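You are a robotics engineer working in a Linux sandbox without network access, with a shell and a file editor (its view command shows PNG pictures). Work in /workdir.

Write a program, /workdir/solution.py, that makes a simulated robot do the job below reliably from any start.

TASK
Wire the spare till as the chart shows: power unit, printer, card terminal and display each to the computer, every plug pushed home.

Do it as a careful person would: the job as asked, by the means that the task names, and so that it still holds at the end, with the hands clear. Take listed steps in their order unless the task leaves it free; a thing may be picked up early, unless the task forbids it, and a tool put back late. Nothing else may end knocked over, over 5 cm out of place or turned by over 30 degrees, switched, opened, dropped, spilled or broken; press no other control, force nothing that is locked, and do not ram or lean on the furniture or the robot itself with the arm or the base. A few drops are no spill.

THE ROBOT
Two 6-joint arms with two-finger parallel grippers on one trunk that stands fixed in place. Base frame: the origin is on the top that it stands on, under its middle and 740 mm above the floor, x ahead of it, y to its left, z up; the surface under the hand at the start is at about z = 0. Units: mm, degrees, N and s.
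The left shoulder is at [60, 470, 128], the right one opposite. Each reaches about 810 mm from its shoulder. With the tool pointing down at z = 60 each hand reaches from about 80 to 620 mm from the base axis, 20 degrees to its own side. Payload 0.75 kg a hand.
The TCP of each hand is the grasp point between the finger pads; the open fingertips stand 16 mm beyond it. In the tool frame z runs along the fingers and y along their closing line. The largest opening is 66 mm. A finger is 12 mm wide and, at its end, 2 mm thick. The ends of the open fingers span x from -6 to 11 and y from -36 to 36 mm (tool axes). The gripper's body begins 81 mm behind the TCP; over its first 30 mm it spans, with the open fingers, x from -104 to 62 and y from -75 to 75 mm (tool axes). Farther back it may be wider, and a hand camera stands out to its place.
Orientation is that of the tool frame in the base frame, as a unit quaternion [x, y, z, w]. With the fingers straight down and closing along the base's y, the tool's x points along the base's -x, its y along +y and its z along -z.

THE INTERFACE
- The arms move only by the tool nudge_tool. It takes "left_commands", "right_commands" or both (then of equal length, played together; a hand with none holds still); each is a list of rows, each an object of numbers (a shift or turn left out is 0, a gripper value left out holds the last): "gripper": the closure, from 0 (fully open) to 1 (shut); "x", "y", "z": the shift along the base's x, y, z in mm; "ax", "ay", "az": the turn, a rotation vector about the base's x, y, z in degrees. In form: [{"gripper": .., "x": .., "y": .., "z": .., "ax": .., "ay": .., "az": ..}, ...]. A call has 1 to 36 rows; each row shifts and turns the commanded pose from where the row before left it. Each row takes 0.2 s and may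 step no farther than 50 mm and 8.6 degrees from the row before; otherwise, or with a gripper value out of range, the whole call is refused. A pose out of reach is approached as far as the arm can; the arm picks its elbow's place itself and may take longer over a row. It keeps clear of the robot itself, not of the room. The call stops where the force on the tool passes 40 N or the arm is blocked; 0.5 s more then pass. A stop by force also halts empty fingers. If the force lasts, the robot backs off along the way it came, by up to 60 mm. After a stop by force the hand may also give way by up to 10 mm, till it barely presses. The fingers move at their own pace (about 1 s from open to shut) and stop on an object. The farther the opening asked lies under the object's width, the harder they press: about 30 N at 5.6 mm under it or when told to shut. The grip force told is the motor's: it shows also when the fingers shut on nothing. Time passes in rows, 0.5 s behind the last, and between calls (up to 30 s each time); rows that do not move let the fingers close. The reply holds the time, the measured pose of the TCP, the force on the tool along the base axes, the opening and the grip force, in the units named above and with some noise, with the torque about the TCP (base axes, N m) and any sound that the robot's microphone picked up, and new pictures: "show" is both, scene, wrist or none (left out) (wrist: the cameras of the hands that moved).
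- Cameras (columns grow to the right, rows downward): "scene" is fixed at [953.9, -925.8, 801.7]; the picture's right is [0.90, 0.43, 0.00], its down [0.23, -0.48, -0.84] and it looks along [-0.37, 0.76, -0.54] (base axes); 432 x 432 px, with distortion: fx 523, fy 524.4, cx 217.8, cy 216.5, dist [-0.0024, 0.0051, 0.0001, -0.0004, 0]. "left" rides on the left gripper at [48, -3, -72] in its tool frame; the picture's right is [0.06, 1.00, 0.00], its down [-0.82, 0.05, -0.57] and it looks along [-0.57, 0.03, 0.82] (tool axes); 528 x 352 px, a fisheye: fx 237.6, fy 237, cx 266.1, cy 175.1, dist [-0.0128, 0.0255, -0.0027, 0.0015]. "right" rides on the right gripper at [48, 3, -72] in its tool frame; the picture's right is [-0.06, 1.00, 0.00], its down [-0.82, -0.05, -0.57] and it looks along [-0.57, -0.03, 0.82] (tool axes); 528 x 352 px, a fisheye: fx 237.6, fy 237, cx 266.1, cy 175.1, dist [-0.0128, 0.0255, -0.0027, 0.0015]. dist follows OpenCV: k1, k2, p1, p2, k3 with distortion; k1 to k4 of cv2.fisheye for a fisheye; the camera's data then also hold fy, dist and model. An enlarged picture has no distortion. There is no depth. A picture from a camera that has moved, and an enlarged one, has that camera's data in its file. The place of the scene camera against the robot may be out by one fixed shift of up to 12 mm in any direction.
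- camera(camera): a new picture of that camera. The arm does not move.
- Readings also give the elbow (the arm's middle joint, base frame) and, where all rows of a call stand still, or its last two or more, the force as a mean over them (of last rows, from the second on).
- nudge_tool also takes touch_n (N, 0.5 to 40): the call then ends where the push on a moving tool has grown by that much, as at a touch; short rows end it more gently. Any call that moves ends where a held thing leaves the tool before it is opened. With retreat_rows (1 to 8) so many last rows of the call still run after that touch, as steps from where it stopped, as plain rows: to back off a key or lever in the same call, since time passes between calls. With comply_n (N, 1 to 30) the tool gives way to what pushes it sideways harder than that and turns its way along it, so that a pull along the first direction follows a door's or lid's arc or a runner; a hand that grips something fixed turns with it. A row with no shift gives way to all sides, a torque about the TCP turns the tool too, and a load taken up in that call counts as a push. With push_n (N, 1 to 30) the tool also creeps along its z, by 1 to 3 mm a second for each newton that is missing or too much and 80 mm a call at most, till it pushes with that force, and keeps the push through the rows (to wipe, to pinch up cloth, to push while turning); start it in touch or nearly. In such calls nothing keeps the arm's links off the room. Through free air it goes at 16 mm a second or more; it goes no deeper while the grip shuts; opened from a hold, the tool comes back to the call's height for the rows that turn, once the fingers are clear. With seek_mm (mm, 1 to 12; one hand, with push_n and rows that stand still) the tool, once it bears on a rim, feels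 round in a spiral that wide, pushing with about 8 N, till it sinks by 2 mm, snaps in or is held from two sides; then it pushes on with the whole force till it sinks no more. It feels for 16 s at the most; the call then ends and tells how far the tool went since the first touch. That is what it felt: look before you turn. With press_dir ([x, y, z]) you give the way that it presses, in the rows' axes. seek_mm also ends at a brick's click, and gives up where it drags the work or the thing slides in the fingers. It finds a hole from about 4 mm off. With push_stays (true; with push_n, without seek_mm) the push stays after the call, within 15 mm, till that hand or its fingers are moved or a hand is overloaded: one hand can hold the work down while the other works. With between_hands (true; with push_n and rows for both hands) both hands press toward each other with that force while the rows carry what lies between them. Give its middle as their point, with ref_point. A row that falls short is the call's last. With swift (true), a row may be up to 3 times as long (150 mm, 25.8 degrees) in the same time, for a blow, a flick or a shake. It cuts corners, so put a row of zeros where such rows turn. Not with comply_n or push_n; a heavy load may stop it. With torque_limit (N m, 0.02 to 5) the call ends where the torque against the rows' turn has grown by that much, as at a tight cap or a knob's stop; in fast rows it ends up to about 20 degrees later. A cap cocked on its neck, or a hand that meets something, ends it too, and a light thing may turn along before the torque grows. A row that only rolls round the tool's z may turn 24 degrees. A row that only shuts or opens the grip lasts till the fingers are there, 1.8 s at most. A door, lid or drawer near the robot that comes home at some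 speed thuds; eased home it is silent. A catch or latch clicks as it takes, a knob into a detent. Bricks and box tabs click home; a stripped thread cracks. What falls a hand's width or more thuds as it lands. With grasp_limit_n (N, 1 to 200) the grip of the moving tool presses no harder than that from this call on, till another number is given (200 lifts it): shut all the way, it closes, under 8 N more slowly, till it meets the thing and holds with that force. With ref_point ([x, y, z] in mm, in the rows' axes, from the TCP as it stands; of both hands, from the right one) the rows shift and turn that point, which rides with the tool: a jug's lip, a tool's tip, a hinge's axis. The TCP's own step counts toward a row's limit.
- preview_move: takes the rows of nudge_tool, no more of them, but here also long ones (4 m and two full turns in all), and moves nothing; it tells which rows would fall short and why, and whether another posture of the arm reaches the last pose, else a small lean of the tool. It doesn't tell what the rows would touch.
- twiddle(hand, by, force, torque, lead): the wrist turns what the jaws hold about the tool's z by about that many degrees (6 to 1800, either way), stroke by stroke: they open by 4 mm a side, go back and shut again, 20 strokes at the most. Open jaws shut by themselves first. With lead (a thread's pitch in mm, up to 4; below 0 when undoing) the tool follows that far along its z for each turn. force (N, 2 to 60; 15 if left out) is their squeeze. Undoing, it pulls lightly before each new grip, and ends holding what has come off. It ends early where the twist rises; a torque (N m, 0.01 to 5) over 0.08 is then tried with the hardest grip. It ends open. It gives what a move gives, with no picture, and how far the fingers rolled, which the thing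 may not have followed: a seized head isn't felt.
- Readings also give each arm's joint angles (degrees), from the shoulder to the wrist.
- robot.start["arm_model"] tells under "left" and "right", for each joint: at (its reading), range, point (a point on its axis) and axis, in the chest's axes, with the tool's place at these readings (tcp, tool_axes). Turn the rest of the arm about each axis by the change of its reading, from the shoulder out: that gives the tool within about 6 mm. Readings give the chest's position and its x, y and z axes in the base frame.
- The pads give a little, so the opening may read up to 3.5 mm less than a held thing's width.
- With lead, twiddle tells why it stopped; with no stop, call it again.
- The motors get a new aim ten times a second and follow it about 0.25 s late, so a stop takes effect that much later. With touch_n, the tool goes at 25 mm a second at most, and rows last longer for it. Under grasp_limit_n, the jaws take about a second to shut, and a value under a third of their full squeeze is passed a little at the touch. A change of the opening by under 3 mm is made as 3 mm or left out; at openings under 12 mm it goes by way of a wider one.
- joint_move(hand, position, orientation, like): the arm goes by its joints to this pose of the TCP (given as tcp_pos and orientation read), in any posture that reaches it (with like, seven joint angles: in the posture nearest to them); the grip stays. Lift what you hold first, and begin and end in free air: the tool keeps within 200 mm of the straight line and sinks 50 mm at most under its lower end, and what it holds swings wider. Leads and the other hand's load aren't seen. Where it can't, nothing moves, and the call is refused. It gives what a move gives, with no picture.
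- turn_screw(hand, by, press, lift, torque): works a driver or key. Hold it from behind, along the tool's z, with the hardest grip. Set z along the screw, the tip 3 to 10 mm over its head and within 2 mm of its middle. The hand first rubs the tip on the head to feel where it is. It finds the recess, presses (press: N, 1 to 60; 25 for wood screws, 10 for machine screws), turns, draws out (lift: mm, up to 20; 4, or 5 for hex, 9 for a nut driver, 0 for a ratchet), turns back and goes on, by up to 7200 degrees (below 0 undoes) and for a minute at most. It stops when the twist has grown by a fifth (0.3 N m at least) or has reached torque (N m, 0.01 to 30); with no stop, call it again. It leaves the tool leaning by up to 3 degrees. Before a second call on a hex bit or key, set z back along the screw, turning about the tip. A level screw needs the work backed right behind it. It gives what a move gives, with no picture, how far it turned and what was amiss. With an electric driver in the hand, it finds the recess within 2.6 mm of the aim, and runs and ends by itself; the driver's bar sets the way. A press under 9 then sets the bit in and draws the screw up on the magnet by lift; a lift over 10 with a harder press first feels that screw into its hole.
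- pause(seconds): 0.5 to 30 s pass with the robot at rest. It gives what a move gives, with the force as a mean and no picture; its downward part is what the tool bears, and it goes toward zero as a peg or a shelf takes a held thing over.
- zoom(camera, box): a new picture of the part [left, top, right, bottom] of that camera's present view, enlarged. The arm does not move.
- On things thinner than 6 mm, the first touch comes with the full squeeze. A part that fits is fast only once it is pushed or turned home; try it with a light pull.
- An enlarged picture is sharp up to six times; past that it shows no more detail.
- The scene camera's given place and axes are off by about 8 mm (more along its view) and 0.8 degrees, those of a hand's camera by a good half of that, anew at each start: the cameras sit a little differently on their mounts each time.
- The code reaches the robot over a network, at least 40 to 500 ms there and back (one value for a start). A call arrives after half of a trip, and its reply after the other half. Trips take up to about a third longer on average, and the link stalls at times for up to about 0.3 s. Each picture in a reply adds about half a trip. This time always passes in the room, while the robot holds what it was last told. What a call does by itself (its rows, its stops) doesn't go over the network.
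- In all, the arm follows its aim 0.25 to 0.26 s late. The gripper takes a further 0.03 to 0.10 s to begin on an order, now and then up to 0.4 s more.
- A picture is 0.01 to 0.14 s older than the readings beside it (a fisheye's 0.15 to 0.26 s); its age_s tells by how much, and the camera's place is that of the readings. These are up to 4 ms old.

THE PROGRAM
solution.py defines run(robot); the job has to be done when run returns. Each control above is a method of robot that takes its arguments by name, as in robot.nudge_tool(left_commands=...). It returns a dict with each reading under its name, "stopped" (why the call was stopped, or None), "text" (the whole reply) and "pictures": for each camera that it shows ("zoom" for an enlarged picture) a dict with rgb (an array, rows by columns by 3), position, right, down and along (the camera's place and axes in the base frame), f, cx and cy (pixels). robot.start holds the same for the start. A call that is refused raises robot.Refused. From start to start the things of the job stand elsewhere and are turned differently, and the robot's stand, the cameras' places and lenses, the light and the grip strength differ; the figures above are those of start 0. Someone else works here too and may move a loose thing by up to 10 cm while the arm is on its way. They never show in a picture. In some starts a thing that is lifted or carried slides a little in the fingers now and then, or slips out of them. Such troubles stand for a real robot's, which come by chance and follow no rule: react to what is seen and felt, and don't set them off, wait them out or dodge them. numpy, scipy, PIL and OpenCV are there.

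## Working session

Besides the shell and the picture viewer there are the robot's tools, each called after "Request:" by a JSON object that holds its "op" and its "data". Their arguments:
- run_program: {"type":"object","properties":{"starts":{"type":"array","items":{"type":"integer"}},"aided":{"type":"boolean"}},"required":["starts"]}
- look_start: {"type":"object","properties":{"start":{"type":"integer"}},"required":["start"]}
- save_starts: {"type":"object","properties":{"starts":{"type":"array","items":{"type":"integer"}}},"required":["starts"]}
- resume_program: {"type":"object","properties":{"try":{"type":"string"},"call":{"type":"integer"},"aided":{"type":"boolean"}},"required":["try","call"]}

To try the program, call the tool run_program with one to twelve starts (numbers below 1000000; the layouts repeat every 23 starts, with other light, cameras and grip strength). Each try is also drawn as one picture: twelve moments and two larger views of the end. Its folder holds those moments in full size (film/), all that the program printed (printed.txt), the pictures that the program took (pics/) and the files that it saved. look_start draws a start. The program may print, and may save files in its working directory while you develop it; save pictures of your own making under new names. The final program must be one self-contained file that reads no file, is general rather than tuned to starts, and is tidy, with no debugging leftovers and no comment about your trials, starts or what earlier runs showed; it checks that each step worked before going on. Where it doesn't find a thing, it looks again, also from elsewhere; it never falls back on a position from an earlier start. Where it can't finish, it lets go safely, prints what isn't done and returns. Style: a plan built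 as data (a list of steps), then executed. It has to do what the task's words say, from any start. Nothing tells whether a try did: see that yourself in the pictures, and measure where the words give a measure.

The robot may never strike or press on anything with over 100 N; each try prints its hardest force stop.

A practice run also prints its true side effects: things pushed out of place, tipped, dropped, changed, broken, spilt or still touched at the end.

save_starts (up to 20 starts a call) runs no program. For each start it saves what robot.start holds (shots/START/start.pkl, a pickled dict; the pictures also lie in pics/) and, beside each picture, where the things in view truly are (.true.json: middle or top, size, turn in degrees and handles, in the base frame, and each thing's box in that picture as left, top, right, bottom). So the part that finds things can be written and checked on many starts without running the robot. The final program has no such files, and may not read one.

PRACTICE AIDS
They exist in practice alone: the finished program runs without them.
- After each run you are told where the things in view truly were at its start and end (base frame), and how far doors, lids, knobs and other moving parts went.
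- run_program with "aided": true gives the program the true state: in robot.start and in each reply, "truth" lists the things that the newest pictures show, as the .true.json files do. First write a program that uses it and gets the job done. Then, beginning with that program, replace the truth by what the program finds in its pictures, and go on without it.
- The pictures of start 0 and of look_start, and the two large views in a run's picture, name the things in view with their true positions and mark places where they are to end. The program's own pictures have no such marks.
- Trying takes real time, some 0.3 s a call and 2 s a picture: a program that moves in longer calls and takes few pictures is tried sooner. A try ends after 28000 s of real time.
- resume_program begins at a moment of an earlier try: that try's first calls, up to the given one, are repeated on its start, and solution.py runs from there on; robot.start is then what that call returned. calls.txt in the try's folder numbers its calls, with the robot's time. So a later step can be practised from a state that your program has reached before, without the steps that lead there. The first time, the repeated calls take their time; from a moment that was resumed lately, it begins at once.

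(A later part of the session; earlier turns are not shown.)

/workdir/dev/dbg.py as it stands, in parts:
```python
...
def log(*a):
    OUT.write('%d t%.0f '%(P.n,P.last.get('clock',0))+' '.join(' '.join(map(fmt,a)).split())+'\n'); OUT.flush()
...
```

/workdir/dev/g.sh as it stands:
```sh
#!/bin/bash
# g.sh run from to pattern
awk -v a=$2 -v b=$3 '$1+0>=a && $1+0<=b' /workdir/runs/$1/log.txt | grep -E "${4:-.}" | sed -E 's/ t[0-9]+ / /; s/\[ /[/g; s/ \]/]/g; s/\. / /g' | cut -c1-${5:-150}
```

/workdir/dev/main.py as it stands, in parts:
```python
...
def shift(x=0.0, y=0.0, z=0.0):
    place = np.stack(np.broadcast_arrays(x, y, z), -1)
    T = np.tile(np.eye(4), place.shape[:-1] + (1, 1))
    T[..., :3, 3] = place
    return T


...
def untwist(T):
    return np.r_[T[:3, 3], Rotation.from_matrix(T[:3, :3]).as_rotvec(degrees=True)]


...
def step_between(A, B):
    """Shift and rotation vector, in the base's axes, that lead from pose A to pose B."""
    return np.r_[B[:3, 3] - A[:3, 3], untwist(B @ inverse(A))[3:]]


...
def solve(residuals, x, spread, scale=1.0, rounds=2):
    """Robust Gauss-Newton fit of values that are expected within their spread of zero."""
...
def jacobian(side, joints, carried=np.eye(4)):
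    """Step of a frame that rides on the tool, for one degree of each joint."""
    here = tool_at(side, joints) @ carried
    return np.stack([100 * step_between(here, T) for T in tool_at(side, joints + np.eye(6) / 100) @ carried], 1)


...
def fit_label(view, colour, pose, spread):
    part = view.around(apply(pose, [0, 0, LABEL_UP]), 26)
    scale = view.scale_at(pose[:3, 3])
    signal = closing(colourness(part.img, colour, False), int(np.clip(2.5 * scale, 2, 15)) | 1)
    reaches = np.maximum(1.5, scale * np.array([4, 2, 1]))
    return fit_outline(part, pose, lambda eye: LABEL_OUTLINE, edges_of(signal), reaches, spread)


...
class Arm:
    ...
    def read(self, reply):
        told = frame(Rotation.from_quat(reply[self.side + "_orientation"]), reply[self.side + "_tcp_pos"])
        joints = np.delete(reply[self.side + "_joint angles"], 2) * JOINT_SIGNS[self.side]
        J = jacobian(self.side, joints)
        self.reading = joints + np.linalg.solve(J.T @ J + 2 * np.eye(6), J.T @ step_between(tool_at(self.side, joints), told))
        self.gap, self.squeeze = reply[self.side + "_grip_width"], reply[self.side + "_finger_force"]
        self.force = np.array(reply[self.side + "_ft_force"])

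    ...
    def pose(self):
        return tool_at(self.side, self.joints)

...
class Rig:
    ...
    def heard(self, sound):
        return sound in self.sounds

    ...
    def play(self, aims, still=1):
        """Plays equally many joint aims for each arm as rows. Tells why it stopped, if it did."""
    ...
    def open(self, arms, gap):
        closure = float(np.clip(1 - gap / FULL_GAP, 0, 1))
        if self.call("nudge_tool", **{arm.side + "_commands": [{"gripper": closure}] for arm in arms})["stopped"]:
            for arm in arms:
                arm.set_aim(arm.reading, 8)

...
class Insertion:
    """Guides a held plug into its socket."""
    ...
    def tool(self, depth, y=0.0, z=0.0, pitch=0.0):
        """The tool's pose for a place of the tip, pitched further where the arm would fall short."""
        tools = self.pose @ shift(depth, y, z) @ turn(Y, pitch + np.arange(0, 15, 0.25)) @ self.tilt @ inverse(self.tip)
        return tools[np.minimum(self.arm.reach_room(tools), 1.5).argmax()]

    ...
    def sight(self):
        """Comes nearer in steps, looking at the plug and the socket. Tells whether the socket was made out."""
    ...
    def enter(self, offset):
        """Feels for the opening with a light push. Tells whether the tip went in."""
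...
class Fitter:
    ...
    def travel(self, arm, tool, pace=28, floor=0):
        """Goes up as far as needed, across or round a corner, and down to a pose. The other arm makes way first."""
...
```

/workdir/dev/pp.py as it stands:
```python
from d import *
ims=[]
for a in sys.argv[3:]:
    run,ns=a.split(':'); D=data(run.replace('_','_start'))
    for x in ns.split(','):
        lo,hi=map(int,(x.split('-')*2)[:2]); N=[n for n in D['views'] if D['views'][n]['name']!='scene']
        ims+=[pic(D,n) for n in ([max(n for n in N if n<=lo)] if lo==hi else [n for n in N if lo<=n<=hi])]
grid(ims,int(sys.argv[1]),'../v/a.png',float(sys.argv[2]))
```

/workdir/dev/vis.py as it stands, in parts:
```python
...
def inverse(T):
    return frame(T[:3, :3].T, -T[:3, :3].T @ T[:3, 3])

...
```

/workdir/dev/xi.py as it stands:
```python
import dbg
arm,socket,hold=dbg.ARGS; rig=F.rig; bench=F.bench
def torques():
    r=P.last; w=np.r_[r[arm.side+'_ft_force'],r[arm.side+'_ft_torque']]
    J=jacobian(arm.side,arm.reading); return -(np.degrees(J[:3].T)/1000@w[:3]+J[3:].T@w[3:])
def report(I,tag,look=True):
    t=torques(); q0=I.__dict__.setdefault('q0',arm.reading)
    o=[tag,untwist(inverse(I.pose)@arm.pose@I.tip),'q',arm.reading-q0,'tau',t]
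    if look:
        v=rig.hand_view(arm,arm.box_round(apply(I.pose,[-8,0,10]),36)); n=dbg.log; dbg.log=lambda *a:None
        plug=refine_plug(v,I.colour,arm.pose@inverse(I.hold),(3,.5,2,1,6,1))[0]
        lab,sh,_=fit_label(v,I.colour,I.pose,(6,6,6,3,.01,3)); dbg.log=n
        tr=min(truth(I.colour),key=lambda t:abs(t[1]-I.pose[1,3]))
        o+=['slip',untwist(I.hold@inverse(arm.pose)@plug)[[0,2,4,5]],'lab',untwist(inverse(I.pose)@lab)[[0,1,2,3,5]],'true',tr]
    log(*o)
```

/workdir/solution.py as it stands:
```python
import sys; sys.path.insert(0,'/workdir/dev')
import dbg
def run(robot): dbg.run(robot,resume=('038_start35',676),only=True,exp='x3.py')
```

```bash
cd /workdir/dev; ./g.sh $(ls ../runs | tail -1) 0 2000 'X|!|Trace|near' 230
```

```text
688 X free [-8.8 -1.1 1.3 -0.1 -0.9 -0.2] q [0 0 0 0 0 0.] tau [-0.4 0.3 3.1 0 3.2 -0.] slip [0.2 0.7 8.9 -0.3] lab [0.4 -0 -0.4 0 -0.] true [460 -23 38 -180 83.]
689 near [-5.8 0.8 0.1]
690 near [-2.5 -0.2 0.]
692 X [0 0 0.] [1.4 -0.1 0.9 -0.2 -0.5 -0.3] q [0.9 -2.5 5 -0.6 -2.4 1.7] tau [0.1 0.4 3.2 0.2 3 -0.] slip [0.2 -0.1 2.5 -0.3] lab [0.5 -0 -0.4 0.1 -0.] true [450 -24 37 179 82.]
694 X [3 0 -0.] [2.2 0.1 1.4 -0.1 -0.3 -0.] q [1 -2.9 5.5 -0.8 -2.7 1.6] tau [1.1 0.5 2.5 0.5 2.2 -0.] slip [0.1 0.4 5.7 -0.3] lab [0.6 -0 -0.8 0.1 -0.1] true [449 -24 38 -180 82.]
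696 X [6 0 -0.] [2.2 0.1 1.4 -0.1 -0.3 0.1] q [1 -2.9 5.5 -0.8 -2.7 1.5] tau [2.8 2.7 2.8 1.2 1.3 0.1] slip [0.1 0.4 5.9 -0.3] lab [0.6 -0 -0.8 0 -0.1] true [449 -24 38 -180 82.]
698 X [9 0 0.] [2.2 0.2 1.3 -0.1 -0.3 0.1] q [1 -2.9 5.5 -0.8 -2.7 1.4] tau [4.8 2.4 2.1 1.9 0.8 0.1] slip [0.1 0.4 6.1 -0.3] lab [0.5 -0 -0.8 -0.1 -0.1] true [449 -24 38 -180 82.]
700 X [8 0 0.] [4 -0.2 1.7 -0.2 -0.6 -0.1] q [1 -3 5.6 -0.5 -2.6 1.7] tau [3.7 0.8 3.8 1.5 3.4 0.] slip [0.1 0.5 1.3 0.2] lab [0.5 0 -0.7 0.2 0.1] true [447 -24 38 -180 85.]
702 X [5 -3 1.] [4.1 -0.1 1.7 -0.4 -0.9 -0.1] q [0.9 -3 5.7 -0.1 -2.6 1.5] tau [3.9 -1.4 -1.1 1.3 -0.4 0.] slip [0.1 0.5 1.3 0.2] lab [0.5 0 -0.8 0.1 0.] true [447 -24 38 -180 85.]
704 X [12 0 1.] [6.1 0.3 1.8 -0.2 -1.4 -0.1] q [0.9 -3 5.6 0.2 -2.1 1.4] tau [6.5 -1.4 -0.9 2.1 -0.3 -0.1] slip [0 0.5 1.7 0.] lab [0.7 0 -1.2 0.1 -0.1] true [445 -24 38 -180 85.]
706 X [15 3 0.] [6.3 0.4 1.8 -0.3 -1.4 -0.1] q [0.9 -3.1 5.8 0.2 -2.3 1.4] tau [5.9 0.1 4.8 2.4 4.8 -0.1] slip [-0 0.6 1.9 -0.2] lab [0.7 0 -1.1 0 -0.2] true [445 -24 38 -180 85.]
708 X [16 0 -0.] [6.5 0.4 1.7 -0.4 -1.4 -0.5] q [0.9 -3.2 5.9 0.2 -2.3 1.9] tau [8.3 1.2 4 3 3.4 -0.] slip [0 0.6 2.7 -0.2] lab [0.7 0 -1.2 0 -0.1] true [445 -24 38 179 85.]
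710 X [19 0 0.] [7.1 0.4 3 -0.4 -3.6 -0.4] q [0.3 -1.9 3.2 2.3 0.2 0.3] tau [9.1 -0.3 0.6 3.3 0.7 -0.] slip [-0.4 0.1 3.8 -0.7] lab [0.6 -0 -1.1 0 -0.1] true [445 -24 38 179 85.]
712 X [24 3 1.] [9.2 1 3.1 -0.1 -4.5 0.3] q [0.3 -1.6 2.6 3 1.1 -0.7] tau [9.4 -1 0.9 3.3 1.6 -0.1] slip [-0.8 0.3 4.4 -0.7] lab [0.5 -0 -0.8 0.1 -0.1] true [443 -24 37 179 87.]
713 ! stopped in row 2 (right hand): the force on the tool passed its limit at 44 N (the readings are from after the stop); the commanded pose is now the measured one
714 X [27 6 0.] [9.2 0.9 3.2 -0.7 -3.8 0.2] q [0.3 -2.6 4.5 2.7 -0.6 -0.2] tau [0.2 -3.7 -3.5 -0.3 -1.5 -0.] slip [-0.8 0.3 4.9 -0.6] lab [0.8 -0 -0.9 0 -0.1] true [443 -24 37 -180 86.]
716 X [14 0 0.] [9.3 0.9 3.7 -0.6 -4.7 -0.] q [0.1 -1.9 3.1 3.4 0.8 -0.5] tau [7.3 -7.4 -3.8 2.3 0 -0.] slip [-0.9 -0 4.6 -0.4] lab [0.6 0 -0.6 0 -0.] true [443 -24 37 179 86.]
718 X [21 3 -3.] [9.7 1.1 4.3 -0.5 -5.5 0.2] q [-0.1 -1.5 2.1 4.1 1.7 -1.2] tau [9.4 -4.5 -0.9 3.3 1.5 -0.1] slip [-1.2 -0.3 4.9 -0.7] lab [0.8 -0 -0.9 0.1 -0.] true [443 -24 37 179 86.]
720 X [26 6 -6.] [10.1 0.9 4.7 -0.4 -5.9 0.2] q [-0.1 -1.1 1.2 4.4 2.5 -1.4] tau [8.7 -2.4 1.8 3.2 3.4 -0.1] slip [-2 -0.6 5.7 -0.9] lab [0.4 0 -0.9 0 -0.] true [443 -24 37 179 86.]
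722 X [29 7 -8.] [13.5 1 6.6 -0.3 -8.4 0.5] q [-0.6 0 -1.2 6.5 5.3 -2.7] tau [8.9 -0.5 2.8 3.3 3.5 -0.3] slip [-1.3 -0.9 9.2 -0.5] lab [0.8 -0 -0.8 -0.1 -0.1] true [443 -24 37 179 87.]
723 ! stopped in row 2 (right hand): the force on the tool passed its limit at 47 N (the readings are from after the stop); the commanded pose is now the measured one
724 X [31 7 -8.] [13.2 0.9 7 -1 -7.9 0.4] q [-0.6 -0.9 0.5 6.4 3.7 -2.4] tau [0.3 -3.2 -3.2 -0.2 -1.5 -0.] slip [-1.6 -1.3 4.6 0.1] lab [0.4 -0 -0.4 0.1 -0.1] true [443 -24 37 179 86.]
726 X [14 0 0.] [13.3 0.9 6.7 -0.7 -7.6 0.3] q [-0.4 -0.9 0.5 6 3.8 -2.2] tau [6.2 -2.4 2.6 0.7 4.2 0.2] slip [-1.6 -1.3 4.9 -1.9] lab [0.5 -0 -0.6 0 -0.] true [443 -24 38 179 86.]
728 X [15 -2 -3.] [13 0.9 6.6 -0.8 -6.9 0.4] q [-0.3 -1.4 1.5 5.5 2.8 -1.9] tau [7.2 -1.8 4.5 2 4.9 0.3] slip [-4.9 -1.2 7.6 -1.] lab [0.6 0 -0.8 0 0.] true [443 -24 38 179 86.]
730 X [15 -5 -4.] [12.1 0.9 6.2 -0.8 -4.7 0.4] q [0.3 -2.8 4.3 3.6 0.2 -0.8] tau [8.4 -1.7 3.7 2.1 4.3 0.4] slip [-3.8 -2.2 2.8 -0.8] lab [0.8 0 -0.9 0.2 0.] true [443 -24 38 179 86.]
732 X [0 0 0.] [12 0.8 6.5 -1 -4.6 0.5] q [0.3 -3 4.6 3.6 -0.1 -0.8] tau [0.4 -9.8 -6.5 -0.4 -1.5 0.] slip [-3.7 -2.2 3.1 -0.8] lab [0.9 0 -0.7 0.1 0.] true [443 -24 38 179 86.]
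734 X open [11.9 1.1 8.4 -0.9 -4.7 0.4] q [0.3 -3 4.2 3.6 0.4 -0.8] tau [0.4 -2.2 -1.4 -0.1 -0.2 -0.] slip [-3.8 -4.9 6.9 -1.] lab [0.8 0 -1 0.1 -0.] true [443 -24 37 179 88.]
```

```bash
cd /workdir/dev; python - <<'E'
s=open('xi.py').read()
a=s.index('def torques'); b=s.index('def report')
s=s[:a]+"def torques(): return np.radians(arm.aim-arm.reading+arm.lag.mean(0))*STIFFNESS\n"+s[b:]
s=s.replace(",'lab',untwist(inverse(I.pose)@lab)[[0,1,2,3,5]]","").replace("lab,sh,_=fit_label(v,I.colour,I.pose,(6,6,6,3,.01,3)); ","")
s+='''
def steady(I,force,trim=0):
    J=jacobian(arm.side,arm.joints,I.tip); levers=np.degrees(J[:3].T)/1000; f=force*I.pose[:3,X]+[0,0,trim]
    excess=levers[0]@f-np.clip(levers[0]@f,-WAIST_TORQUE,WAIST_TORQUE)
    if excess: f=f-I.pose[:3,Y]*np.clip(excess/(levers[0]@I.pose[:3,Y]),-12,12)
    tau=levers@f; way=np.sign(tau)*[1,0,0,1,1,0]
    d,y,z=I.place; miss=step_between(arm.pose@I.tip,I.tool(d+1,y,z)@I.tip); W=np.diag([1,1,.1,1,1,1]); A=W@J
    step=np.linalg.solve(A.T@A+np.diag([.01,1e6,1e6,.01,.01,.01]),A.T@W@miss)
    aim=arm.reading+step-(arm.lag[0]*(1+way)+arm.lag[1]*(1-way))/2+np.degrees(tau/STIFFNESS)
    r=rig.play({arm:np.linspace(arm.aim,aim,3)[1:]},0); report(I,'X steady %s'%force); return r
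'''
open('xi.py','w').write(s)
E
cat > x3.py <<'E'
exec(open('/workdir/dev/xi.py').read())
I=Insertion(bench,arm,socket,hold); F.travel(arm, shift(z=15) @ I.tool(-24), 16, CARRY_Z)
rig.sounds=''; I.sight(); report(I,'X free'); log('X lag',arm.lag)
I.enter((0,0)); report(I,'X in')
for f in (8,12,16,20,24,28,0):
    steady(I,f)
    if rig.heard('snap'): break
for k in range(2):
  if not rig.heard('snap'):
    rig.open([arm],arm.gap+6); report(I,'X open'); rig.open([arm],0); report(I,'X shut')
    for f in (10,16,20,24,28,0):
        steady(I,f)
        if rig.heard('snap'): break
E
echo
```

```text
(no output)
```

Request:
{"op": "resume_program", "data": {"try": "038_start35", "call": 676, "aided": true}}

```text
start 35: the program ran to its end; ended at 1063 s after 63 calls; force stops 2, the hardest at 40 N; side effects: none; picture: runs/040_start35/film.png
truly, at the start (base frame, mm): red lead middle [476.0, 182.0, 3.0]; red plug middle [532.0, 62.0, 6.0], turned -165.0 degrees; red plug middle [486.0, 50.0, 6.0], turned -165.0 degrees; blue lead middle [605.0, 179.0, 3.0]; blue plug middle [627.0, 49.0, 6.0], turned 179.0 degrees; blue plug middle [579.0, 49.0, 6.0], turned 179.0 degrees; yellow lead middle [481.0, -319.0, 3.0]; yellow plug middle [541.0, -199.0, 6.0], turned -16.0 degrees; yellow plug middle [494.0, -186.0, 6.0], turned -16.0 degrees; green lead middle [575.0, -162.0, 3.0]; green plug middle [543.0, -38.0, 6.0], turned 17.0 degrees; green plug middle [497.0, -53.0, 6.0], turned 17.0 degrees; wiring chart middle [154.0, 30.0, 210.0], turned 82.0 degrees
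truly, at the end (base frame, mm): red lead middle [557.0, -245.0, 17.0]; red plug middle [440.0, -360.0, 36.0], turned 90.0 degrees; red plug middle [440.0, -128.0, 35.0], turned 90.0 degrees; blue lead middle [564.0, -160.0, 17.0]; blue plug middle [441.0, -245.0, 36.0], turned 91.0 degrees; blue plug middle [441.0, -76.0, 36.0], turned 90.0 degrees; yellow lead middle [565.0, 55.0, 17.0]; yellow plug middle [439.0, 130.0, 36.0], turned 89.0 degrees; yellow plug middle [439.0, -24.0, 36.0], turned 89.0 degrees; green lead middle [505.0, 462.0, 3.0]; green plug middle [544.0, 333.0, 6.0], turned -159.0 degrees; green plug middle [589.0, 364.0, 6.0], turned -162.0 degrees; wiring chart middle [129.0, -8.0, 210.0], turned 90.0 degrees
```

```bash
cd /workdir/dev; ./g.sh $(ls ../runs | tail -1) 0 2000 'X|!|Trace|enter' 210
```

```text
688 X free [-8.7 -1.3 0.8 -0.3 -0.3 0.2] q [0 0 0 0 0 0.] tau [-0.1 3 -0 0.1 0.1 -0.] slip [0.1 -0.7 -5.8 0.1] true [460 -23 37 -180 91.]
688 X lag [[0.1 1.2 0 -0.1 0.1 -0.2] [0.2 2 0.1 0.2 0.2 0.3]]
691 enter 0 [2.3 0 -0.9]
692 enter 3 [3.1 -0 -0.8]
693 X in [3.1 -0 -0.8 -0.2 -0.7 -0.2] q [0.7 -4.3 8.8 0.1 -4.1 1.6] tau [1.6 -2.7 -1.5 0.1 1.1 0.] slip [-0.2 0.4 -0.3 0.1] true [449 -24 35 -180 91.]
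695 X steady 8 [7.1 -0.3 -0.9 -0.3 -1.2 0.2] q [0.9 -5 10.1 0.6 -4.5 1.3] tau [3.7 4.9 -5.5 0.8 2.5 0.] slip [-0.1 -0.5 -9.1 0.2] true [445 -24 35 -180 92.]
697 X steady 12 [8.2 -0.1 -1 -0.4 -1.2 0.] q [0.9 -5.3 10.8 0.7 -4.9 1.6] tau [5.9 3.5 -2.1 1.4 2.9 0.1] slip [-0.1 -0.5 -10.2 0.4] true [444 -24 35 -180 92.]
699 X steady 16 [9.1 -0.1 -0.9 -0.5 -1.4 -0.2] q [0.9 -5.6 11.3 0.8 -5.1 1.9] tau [7.7 3 -0.3 1.9 3.1 0.] slip [-0.1 -0.3 -5.5 0.2] true [443 -24 35 -180 92.]
701 X steady 20 [9.3 -0.1 -0.8 -0.5 -1.4 -0.3] q [0.9 -5.6 11.4 0.9 -5.1 1.9] tau [9.2 1.8 2.7 2.3 3.3 -0.] slip [-0.1 -0.2 -3.9 0.1] true [443 -24 35 -180 92.]
703 X steady 24 [12.2 0.4 -0.4 -0.4 -1.8 0.3] q [1 -6.1 12.2 1.1 -5.2 1.5] tau [9.1 5.3 0.3 2.1 4.9 -0.1] slip [-0.1 -0.2 -2.3 -0.4] true [440 -24 35 -180 92.]
704 ! stopped in row 2 (right hand): the force on the tool passed its limit at 40 N (the readings are from after the stop); the commanded pose is now the measured one
705 X steady 28 [13.6 0.1 0.2 -0.5 -1.8 0.3] q [1.1 -6.4 12.7 1.2 -5.4 1.6] tau [0.2 12.3 0.4 0.1 0.4 0.] slip [-0 0 -2.7 -0.5] true [439 -24 35 -180 92.]
707 X steady 0 [13.6 -0.1 0.3 -0 -1.2 -0.5] q [1.4 -6.5 12.8 0.3 -5.4 2.7] tau [0.3 0.4 -0.3 -0.5 0.4 -0.] slip [-0.4 0.1 -4.4 -0.5] true [439 -24 36 179 91.]
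709 X open [13.4 0.4 2.5 0.2 -1 -0.1] q [1.5 -6.6 12.6 0.1 -5 2.4] tau [0.3 1 1 -0.2 -0.4 0.] slip [0.1 -2.3 -1.5 -0.7] true [439 -24 36 179 91.]
711 X shut [13 0.4 2.8 0.2 -0.8 -0.] q [1.5 -6.6 12.5 -0.1 -5.1 2.4] tau [0.2 1.1 1.2 -0.1 -0.3 0.] slip [0.2 -3.1 -3.5 -0.9] true [439 -24 36 179 90.]
713 X steady 10 [13.2 0.3 3.2 0 -0.8 -0.1] q [1.5 -6.8 12.9 0 -5.3 2.5] tau [4.8 2.4 -0.6 1.6 2.4 -0.] slip [0.2 -3.4 -2.3 -0.8] true [439 -24 36 179 89.]
715 X steady 16 [13.2 -0.1 3.8 -0.2 -0.8 -0.1] q [1.5 -7 13.1 0.1 -5.6 2.4] tau [7.5 2.2 1.3 2.5 3 0.] slip [0 -3.6 -0.9 -0.2] true [439 -24 37 -180 89.]
717 X steady 20 [13.9 -0 4.6 -0.3 -1 0.] q [1.5 -7 13 0.4 -5.4 2.2] tau [8.9 1.7 3.6 2.7 2.8 0.] slip [-0.7 -3.6 3 -0.1] true [439 -24 37 -180 88.]
719 X steady 24 [15.8 0.5 5.5 -0.2 -1.6 0.3] q [1.4 -7 12.9 0.8 -4.8 1.9] tau [9 2.2 5.1 2.4 3.5 -0.1] slip [-2 -4.1 3.3 -0.3] true [439 -24 37 -180 88.]
721 X steady 28 [16.6 0.2 6 -0.1 -1.7 0.1] q [1.5 -7 12.8 0.8 -4.6 2.1] tau [9.1 2.6 6.4 2.3 5.6 -0.3] slip [4.2 -4.8 4.1 -0.6] true [439 -24 37 -180 88.]
723 X steady 0 [16.7 0 6.1 0 -1.4 -0.3] q [1.6 -7.1 13 0.5 -4.7 2.6] tau [0.4 0.6 -0.7 -0.6 0.6 -0.] slip [4.1 -4.8 4.5 -0.2] true [439 -24 37 -180 88.]
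725 X open [14.7 1.2 9.2 0.4 -0.8 -0.1] q [1.6 -7.2 12.4 -0.2 -4.2 2.4] tau [0.4 0.9 2.2 -0 -0.6 0.] slip [3.3 -4.8 2.9 -0.8] true [439 -24 37 -180 88.]
727 X shut [14.6 0.1 9.4 0.1 -0.6 -0.] q [1.7 -7.4 12.8 -0.2 -4.8 2.5] tau [0.3 2.4 0.1 0 0.7 0.] slip [5.4 -8.4 1.2 0.] true [439 -24 37 -180 88.]
728 ! stopped in row 2 (right hand): the held thing left the tool; the commanded pose is now the measured one
729 X steady 10 [20.2 -5.2 13.1 -0.6 -1 -0.1] q [2.2 -7.6 12.4 0.5 -4.5 3.] tau [0.2 12.3 0.4 0.1 0.4 0.] slip [0.1 -1 7.4 1.1] true [439 -24 36 179 90.]
731 X steady 16 [22.2 -6.5 16.8 -1.3 -1.1 -0.] q [2.2 -8.4 13.3 1.1 -5 3.] tau [7.7 6.6 -2.3 1.6 3.8 0.] slip [-0.4 -2.9 7.2 -2.] true [439 -24 36 179 90.]
733 X steady 20 [23.1 -6.8 18.8 -1.4 -1.3 0.] q [2.3 -8.5 13.1 1.3 -4.7 2.9] tau [9.3 2 4 1.9 2.8 0.1] slip [0 0 0 0.] true [439 -24 36 179 90.]
734 ! stopped in row 2 (right hand): the force on the tool passed its limit at 40 N (the readings are from after the stop); the commanded pose is now the measured one
735 X steady 24 [23.1 -6.9 19.6 -1.6 -1.2 0.1] q [2.3 -8.7 13.4 1.3 -4.9 2.8] tau [0.2 12.3 0.4 0.1 0.4 0.] slip [0 0 -0 -0.] true [439 -24 36 179 90.]
737 X steady 28 [23.9 -6.3 20.2 -1.4 -1.2 0.3] q [2.3 -8.9 13.6 1.2 -4.8 2.8] tau [9.4 3.5 4.8 1.9 6.1 -0.2] slip [0 -0 -0 0.] true [439 -24 36 179 90.]
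739 X steady 0 [23.7 -8.5 30 -1 0.1 0.3] q [2.9 -8.9 11.8 -0.1 -3.4 3.2] tau [-0 0.2 9.7 -0.1 -2.6 0.1] slip [-0 0 -0 -0.] true [439 -24 36 179 90.]
```

```bash
cd /workdir/dev; for r in 039 040; do ./g.sh ${r}_start35 0 688 'hold|fit' 150; done; python pp.py 4 .62 039_35:681,684,688 040_35:681,684,688,703,705
```

```text
681 plugfit ([473.5 -22.1 36.4 -0 1.1 -179.5] 0.95 0.70)
681 hold [-9.9 0.1 1.6 10.2 1 -0.1] gap 15.00 ([439 130 36 179 91.] [476 -25 38 -180 87.])
682 socketfit ([421.5 -21.3 35.4 0.1 1.2 -179.5] 0.80)
684 plugfit ([467.5 -24 23 1 -5.3 -179.5] 0.82 0.60)
684 hold [-9.7 0.1 2.8 15.3 0.8 0.1] gap 15.00 ([439 130 36 179 91.] [470 -27 25 -180 88.])
685 socketfit ([421.3 -21.6 35 0.1 1.3 -179.6] 0.90)
687 socketfit ([421.2 -21.6 34.4 0.1 1.3 -179.6] 0.75)
681 plugfit ([472.4 -22.5 37.9 0.2 4.5 -179.5] 0.90 0.66)
681 hold [-10 0.1 0.6 6.7 1.1 -0.2] gap 15.00 ([439 130 36 179 91.] [475 -25 39 -180 87.])
682 socketfit ([421.5 -21.5 35.1 0.1 1 -179.6] 0.97)
684 plugfit ([466.7 -20.8 38 0.1 3.3 -179.5] 0.90 0.66)
684 hold [-10 0.1 0.6 6.7 1 -0.2] gap 15.00 ([439 130 36 179 91.] [469 -24 39 -180 88.])
685 socketfit ([421 -21.5 35 0.1 1.1 -179.6] 0.97)
687 socketfit ([421.6 -21.8 35.2 0.1 1.2 -179.6] 0.87)
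```

View /workdir/v/a.png

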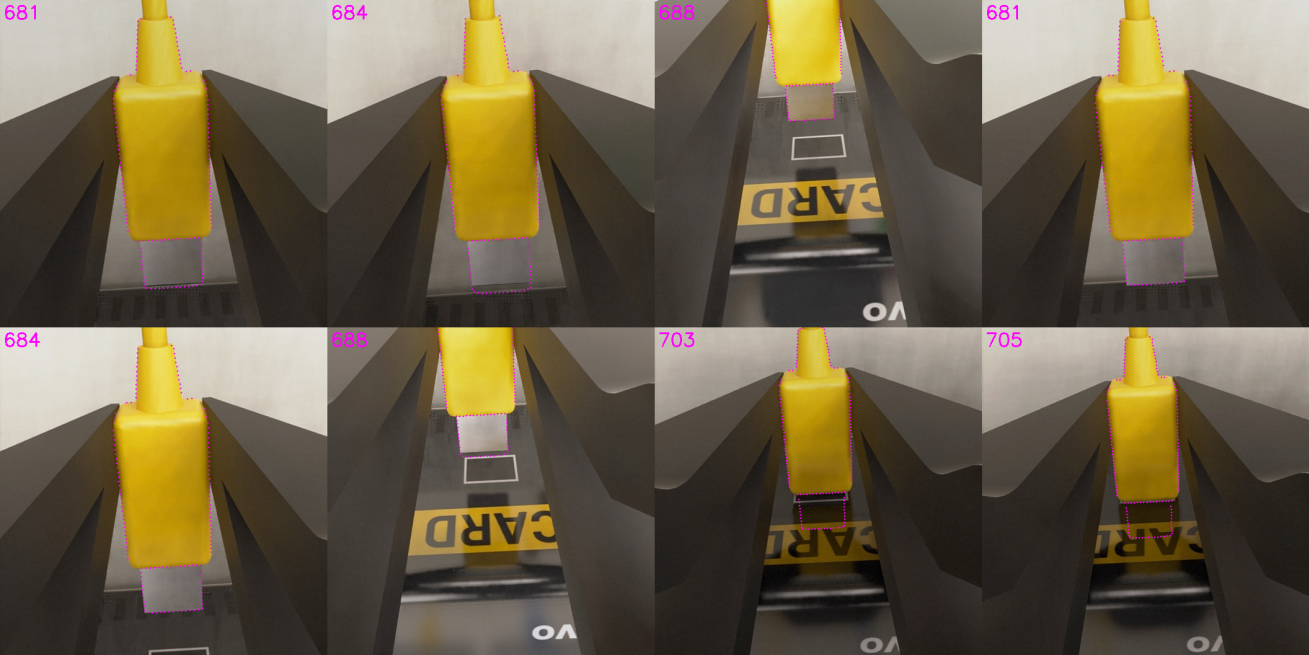

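```bash
cd /workdir/dev; ls; wc -l src/*.py; cat mk.sh; cat xi.py; cat x3.py
```

```text
__pycache__
cal.pkl
cal.py
cal2.py
cs.py
d.py
dbg.py
dims.py
e1.py
e2.py
ed.py
fing.py
fr.npy
fr.py
fr2.py
fr3.py
g.sh
geo.py
h.py
hooks.py
ins.py
j.py
kin.py
lay.py
lay2.py
main.py
mk.sh
pd.py
pics.py
pk.py
plan.py
pp.py
proto.py
pz.py
s.py
sb.py
src
src_v1
src_v2
src_v3
src_v4
t1.py
t2.py
t3.py
t4.py
tmp.py
tops.py
u.py
vis.py
wb.py
x1.py
x2.py
x3.py
xi.py
z.py
   238 src/a_base.py
   398 src/b_vision.py
   257 src/c_rig.py
   214 src/d_bench.py
   378 src/e_grips.py
   654 src/f_job.py
  2139 total
#!/bin/bash
# usage: mk.sh 'steps=4' | mk.sh "resume=('020_start0',123),only=True"
cd /workdir/dev; cat src/*.py > main.py; python -c "import main" || exit 1
cat > /workdir/solution.py <<F
import sys; sys.path.insert(0,'/workdir/dev')
import dbg
def run(robot): dbg.run(robot,$1)
F
import dbg
arm,socket,hold=dbg.ARGS; rig=F.rig; bench=F.bench
def torques(): return np.radians(arm.aim-arm.reading+arm.lag.mean(0))*STIFFNESS
def report(I,tag,look=True):
    t=torques(); q0=I.__dict__.setdefault('q0',arm.reading)
    o=[tag,untwist(inverse(I.pose)@arm.pose@I.tip),'q',arm.reading-q0,'tau',t]
    if look:
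        v=rig.hand_view(arm,arm.box_round(apply(I.pose,[-8,0,10]),36)); n=dbg.log; dbg.log=lambda *a:None
        plug=refine_plug(v,I.colour,arm.pose@inverse(I.hold),(3,.5,2,1,6,1))[0]
        dbg.log=n
        tr=min(truth(I.colour),key=lambda t:abs(t[1]-I.pose[1,3]))
        o+=['slip',untwist(I.hold@inverse(arm.pose)@plug)[[0,2,4,5]],'true',tr]
    log(*o)

def steady(I,force,trim=0):
    J=jacobian(arm.side,arm.joints,I.tip); levers=np.degrees(J[:3].T)/1000; f=force*I.pose[:3,X]+[0,0,trim]
    excess=levers[0]@f-np.clip(levers[0]@f,-WAIST_TORQUE,WAIST_TORQUE)
    if excess: f=f-I.pose[:3,Y]*np.clip(excess/(levers[0]@I.pose[:3,Y]),-12,12)
    tau=levers@f; way=np.sign(tau)*[1,0,0,1,1,0]
    d,y,z=I.place; miss=step_between(arm.pose@I.tip,I.tool(d+1,y,z)@I.tip); W=np.diag([1,1,.1,1,1,1]); A=W@J
    step=np.linalg.solve(A.T@A+np.diag([.01,1e6,1e6,.01,.01,.01]),A.T@W@miss)
    aim=arm.reading+step-(arm.lag[0]*(1+way)+arm.lag[1]*(1-way))/2+np.degrees(tau/STIFFNESS)
    r=rig.play({arm:np.linspace(arm.aim,aim,3)[1:]},0); report(I,'X steady %s'%force); return r
exec(open('/workdir/dev/xi.py').read())
I=Insertion(bench,arm,socket,hold); F.travel(arm, shift(z=15) @ I.tool(-24), 16, CARRY_Z)
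rig.sounds=''; I.sight(); report(I,'X free'); log('X lag',arm.lag)
I.enter((0,0)); report(I,'X in')
for f in (8,12,16,20,24,28,0):
    steady(I,f)
    if rig.heard('snap'): break
for k in range(2):
  if not rig.heard('snap'):
    rig.open([arm],arm.gap+6); report(I,'X open'); rig.open([arm],0); report(I,'X shut')
    for f in (10,16,20,24,28,0):
        steady(I,f)
        if rig.heard('snap'): break
```

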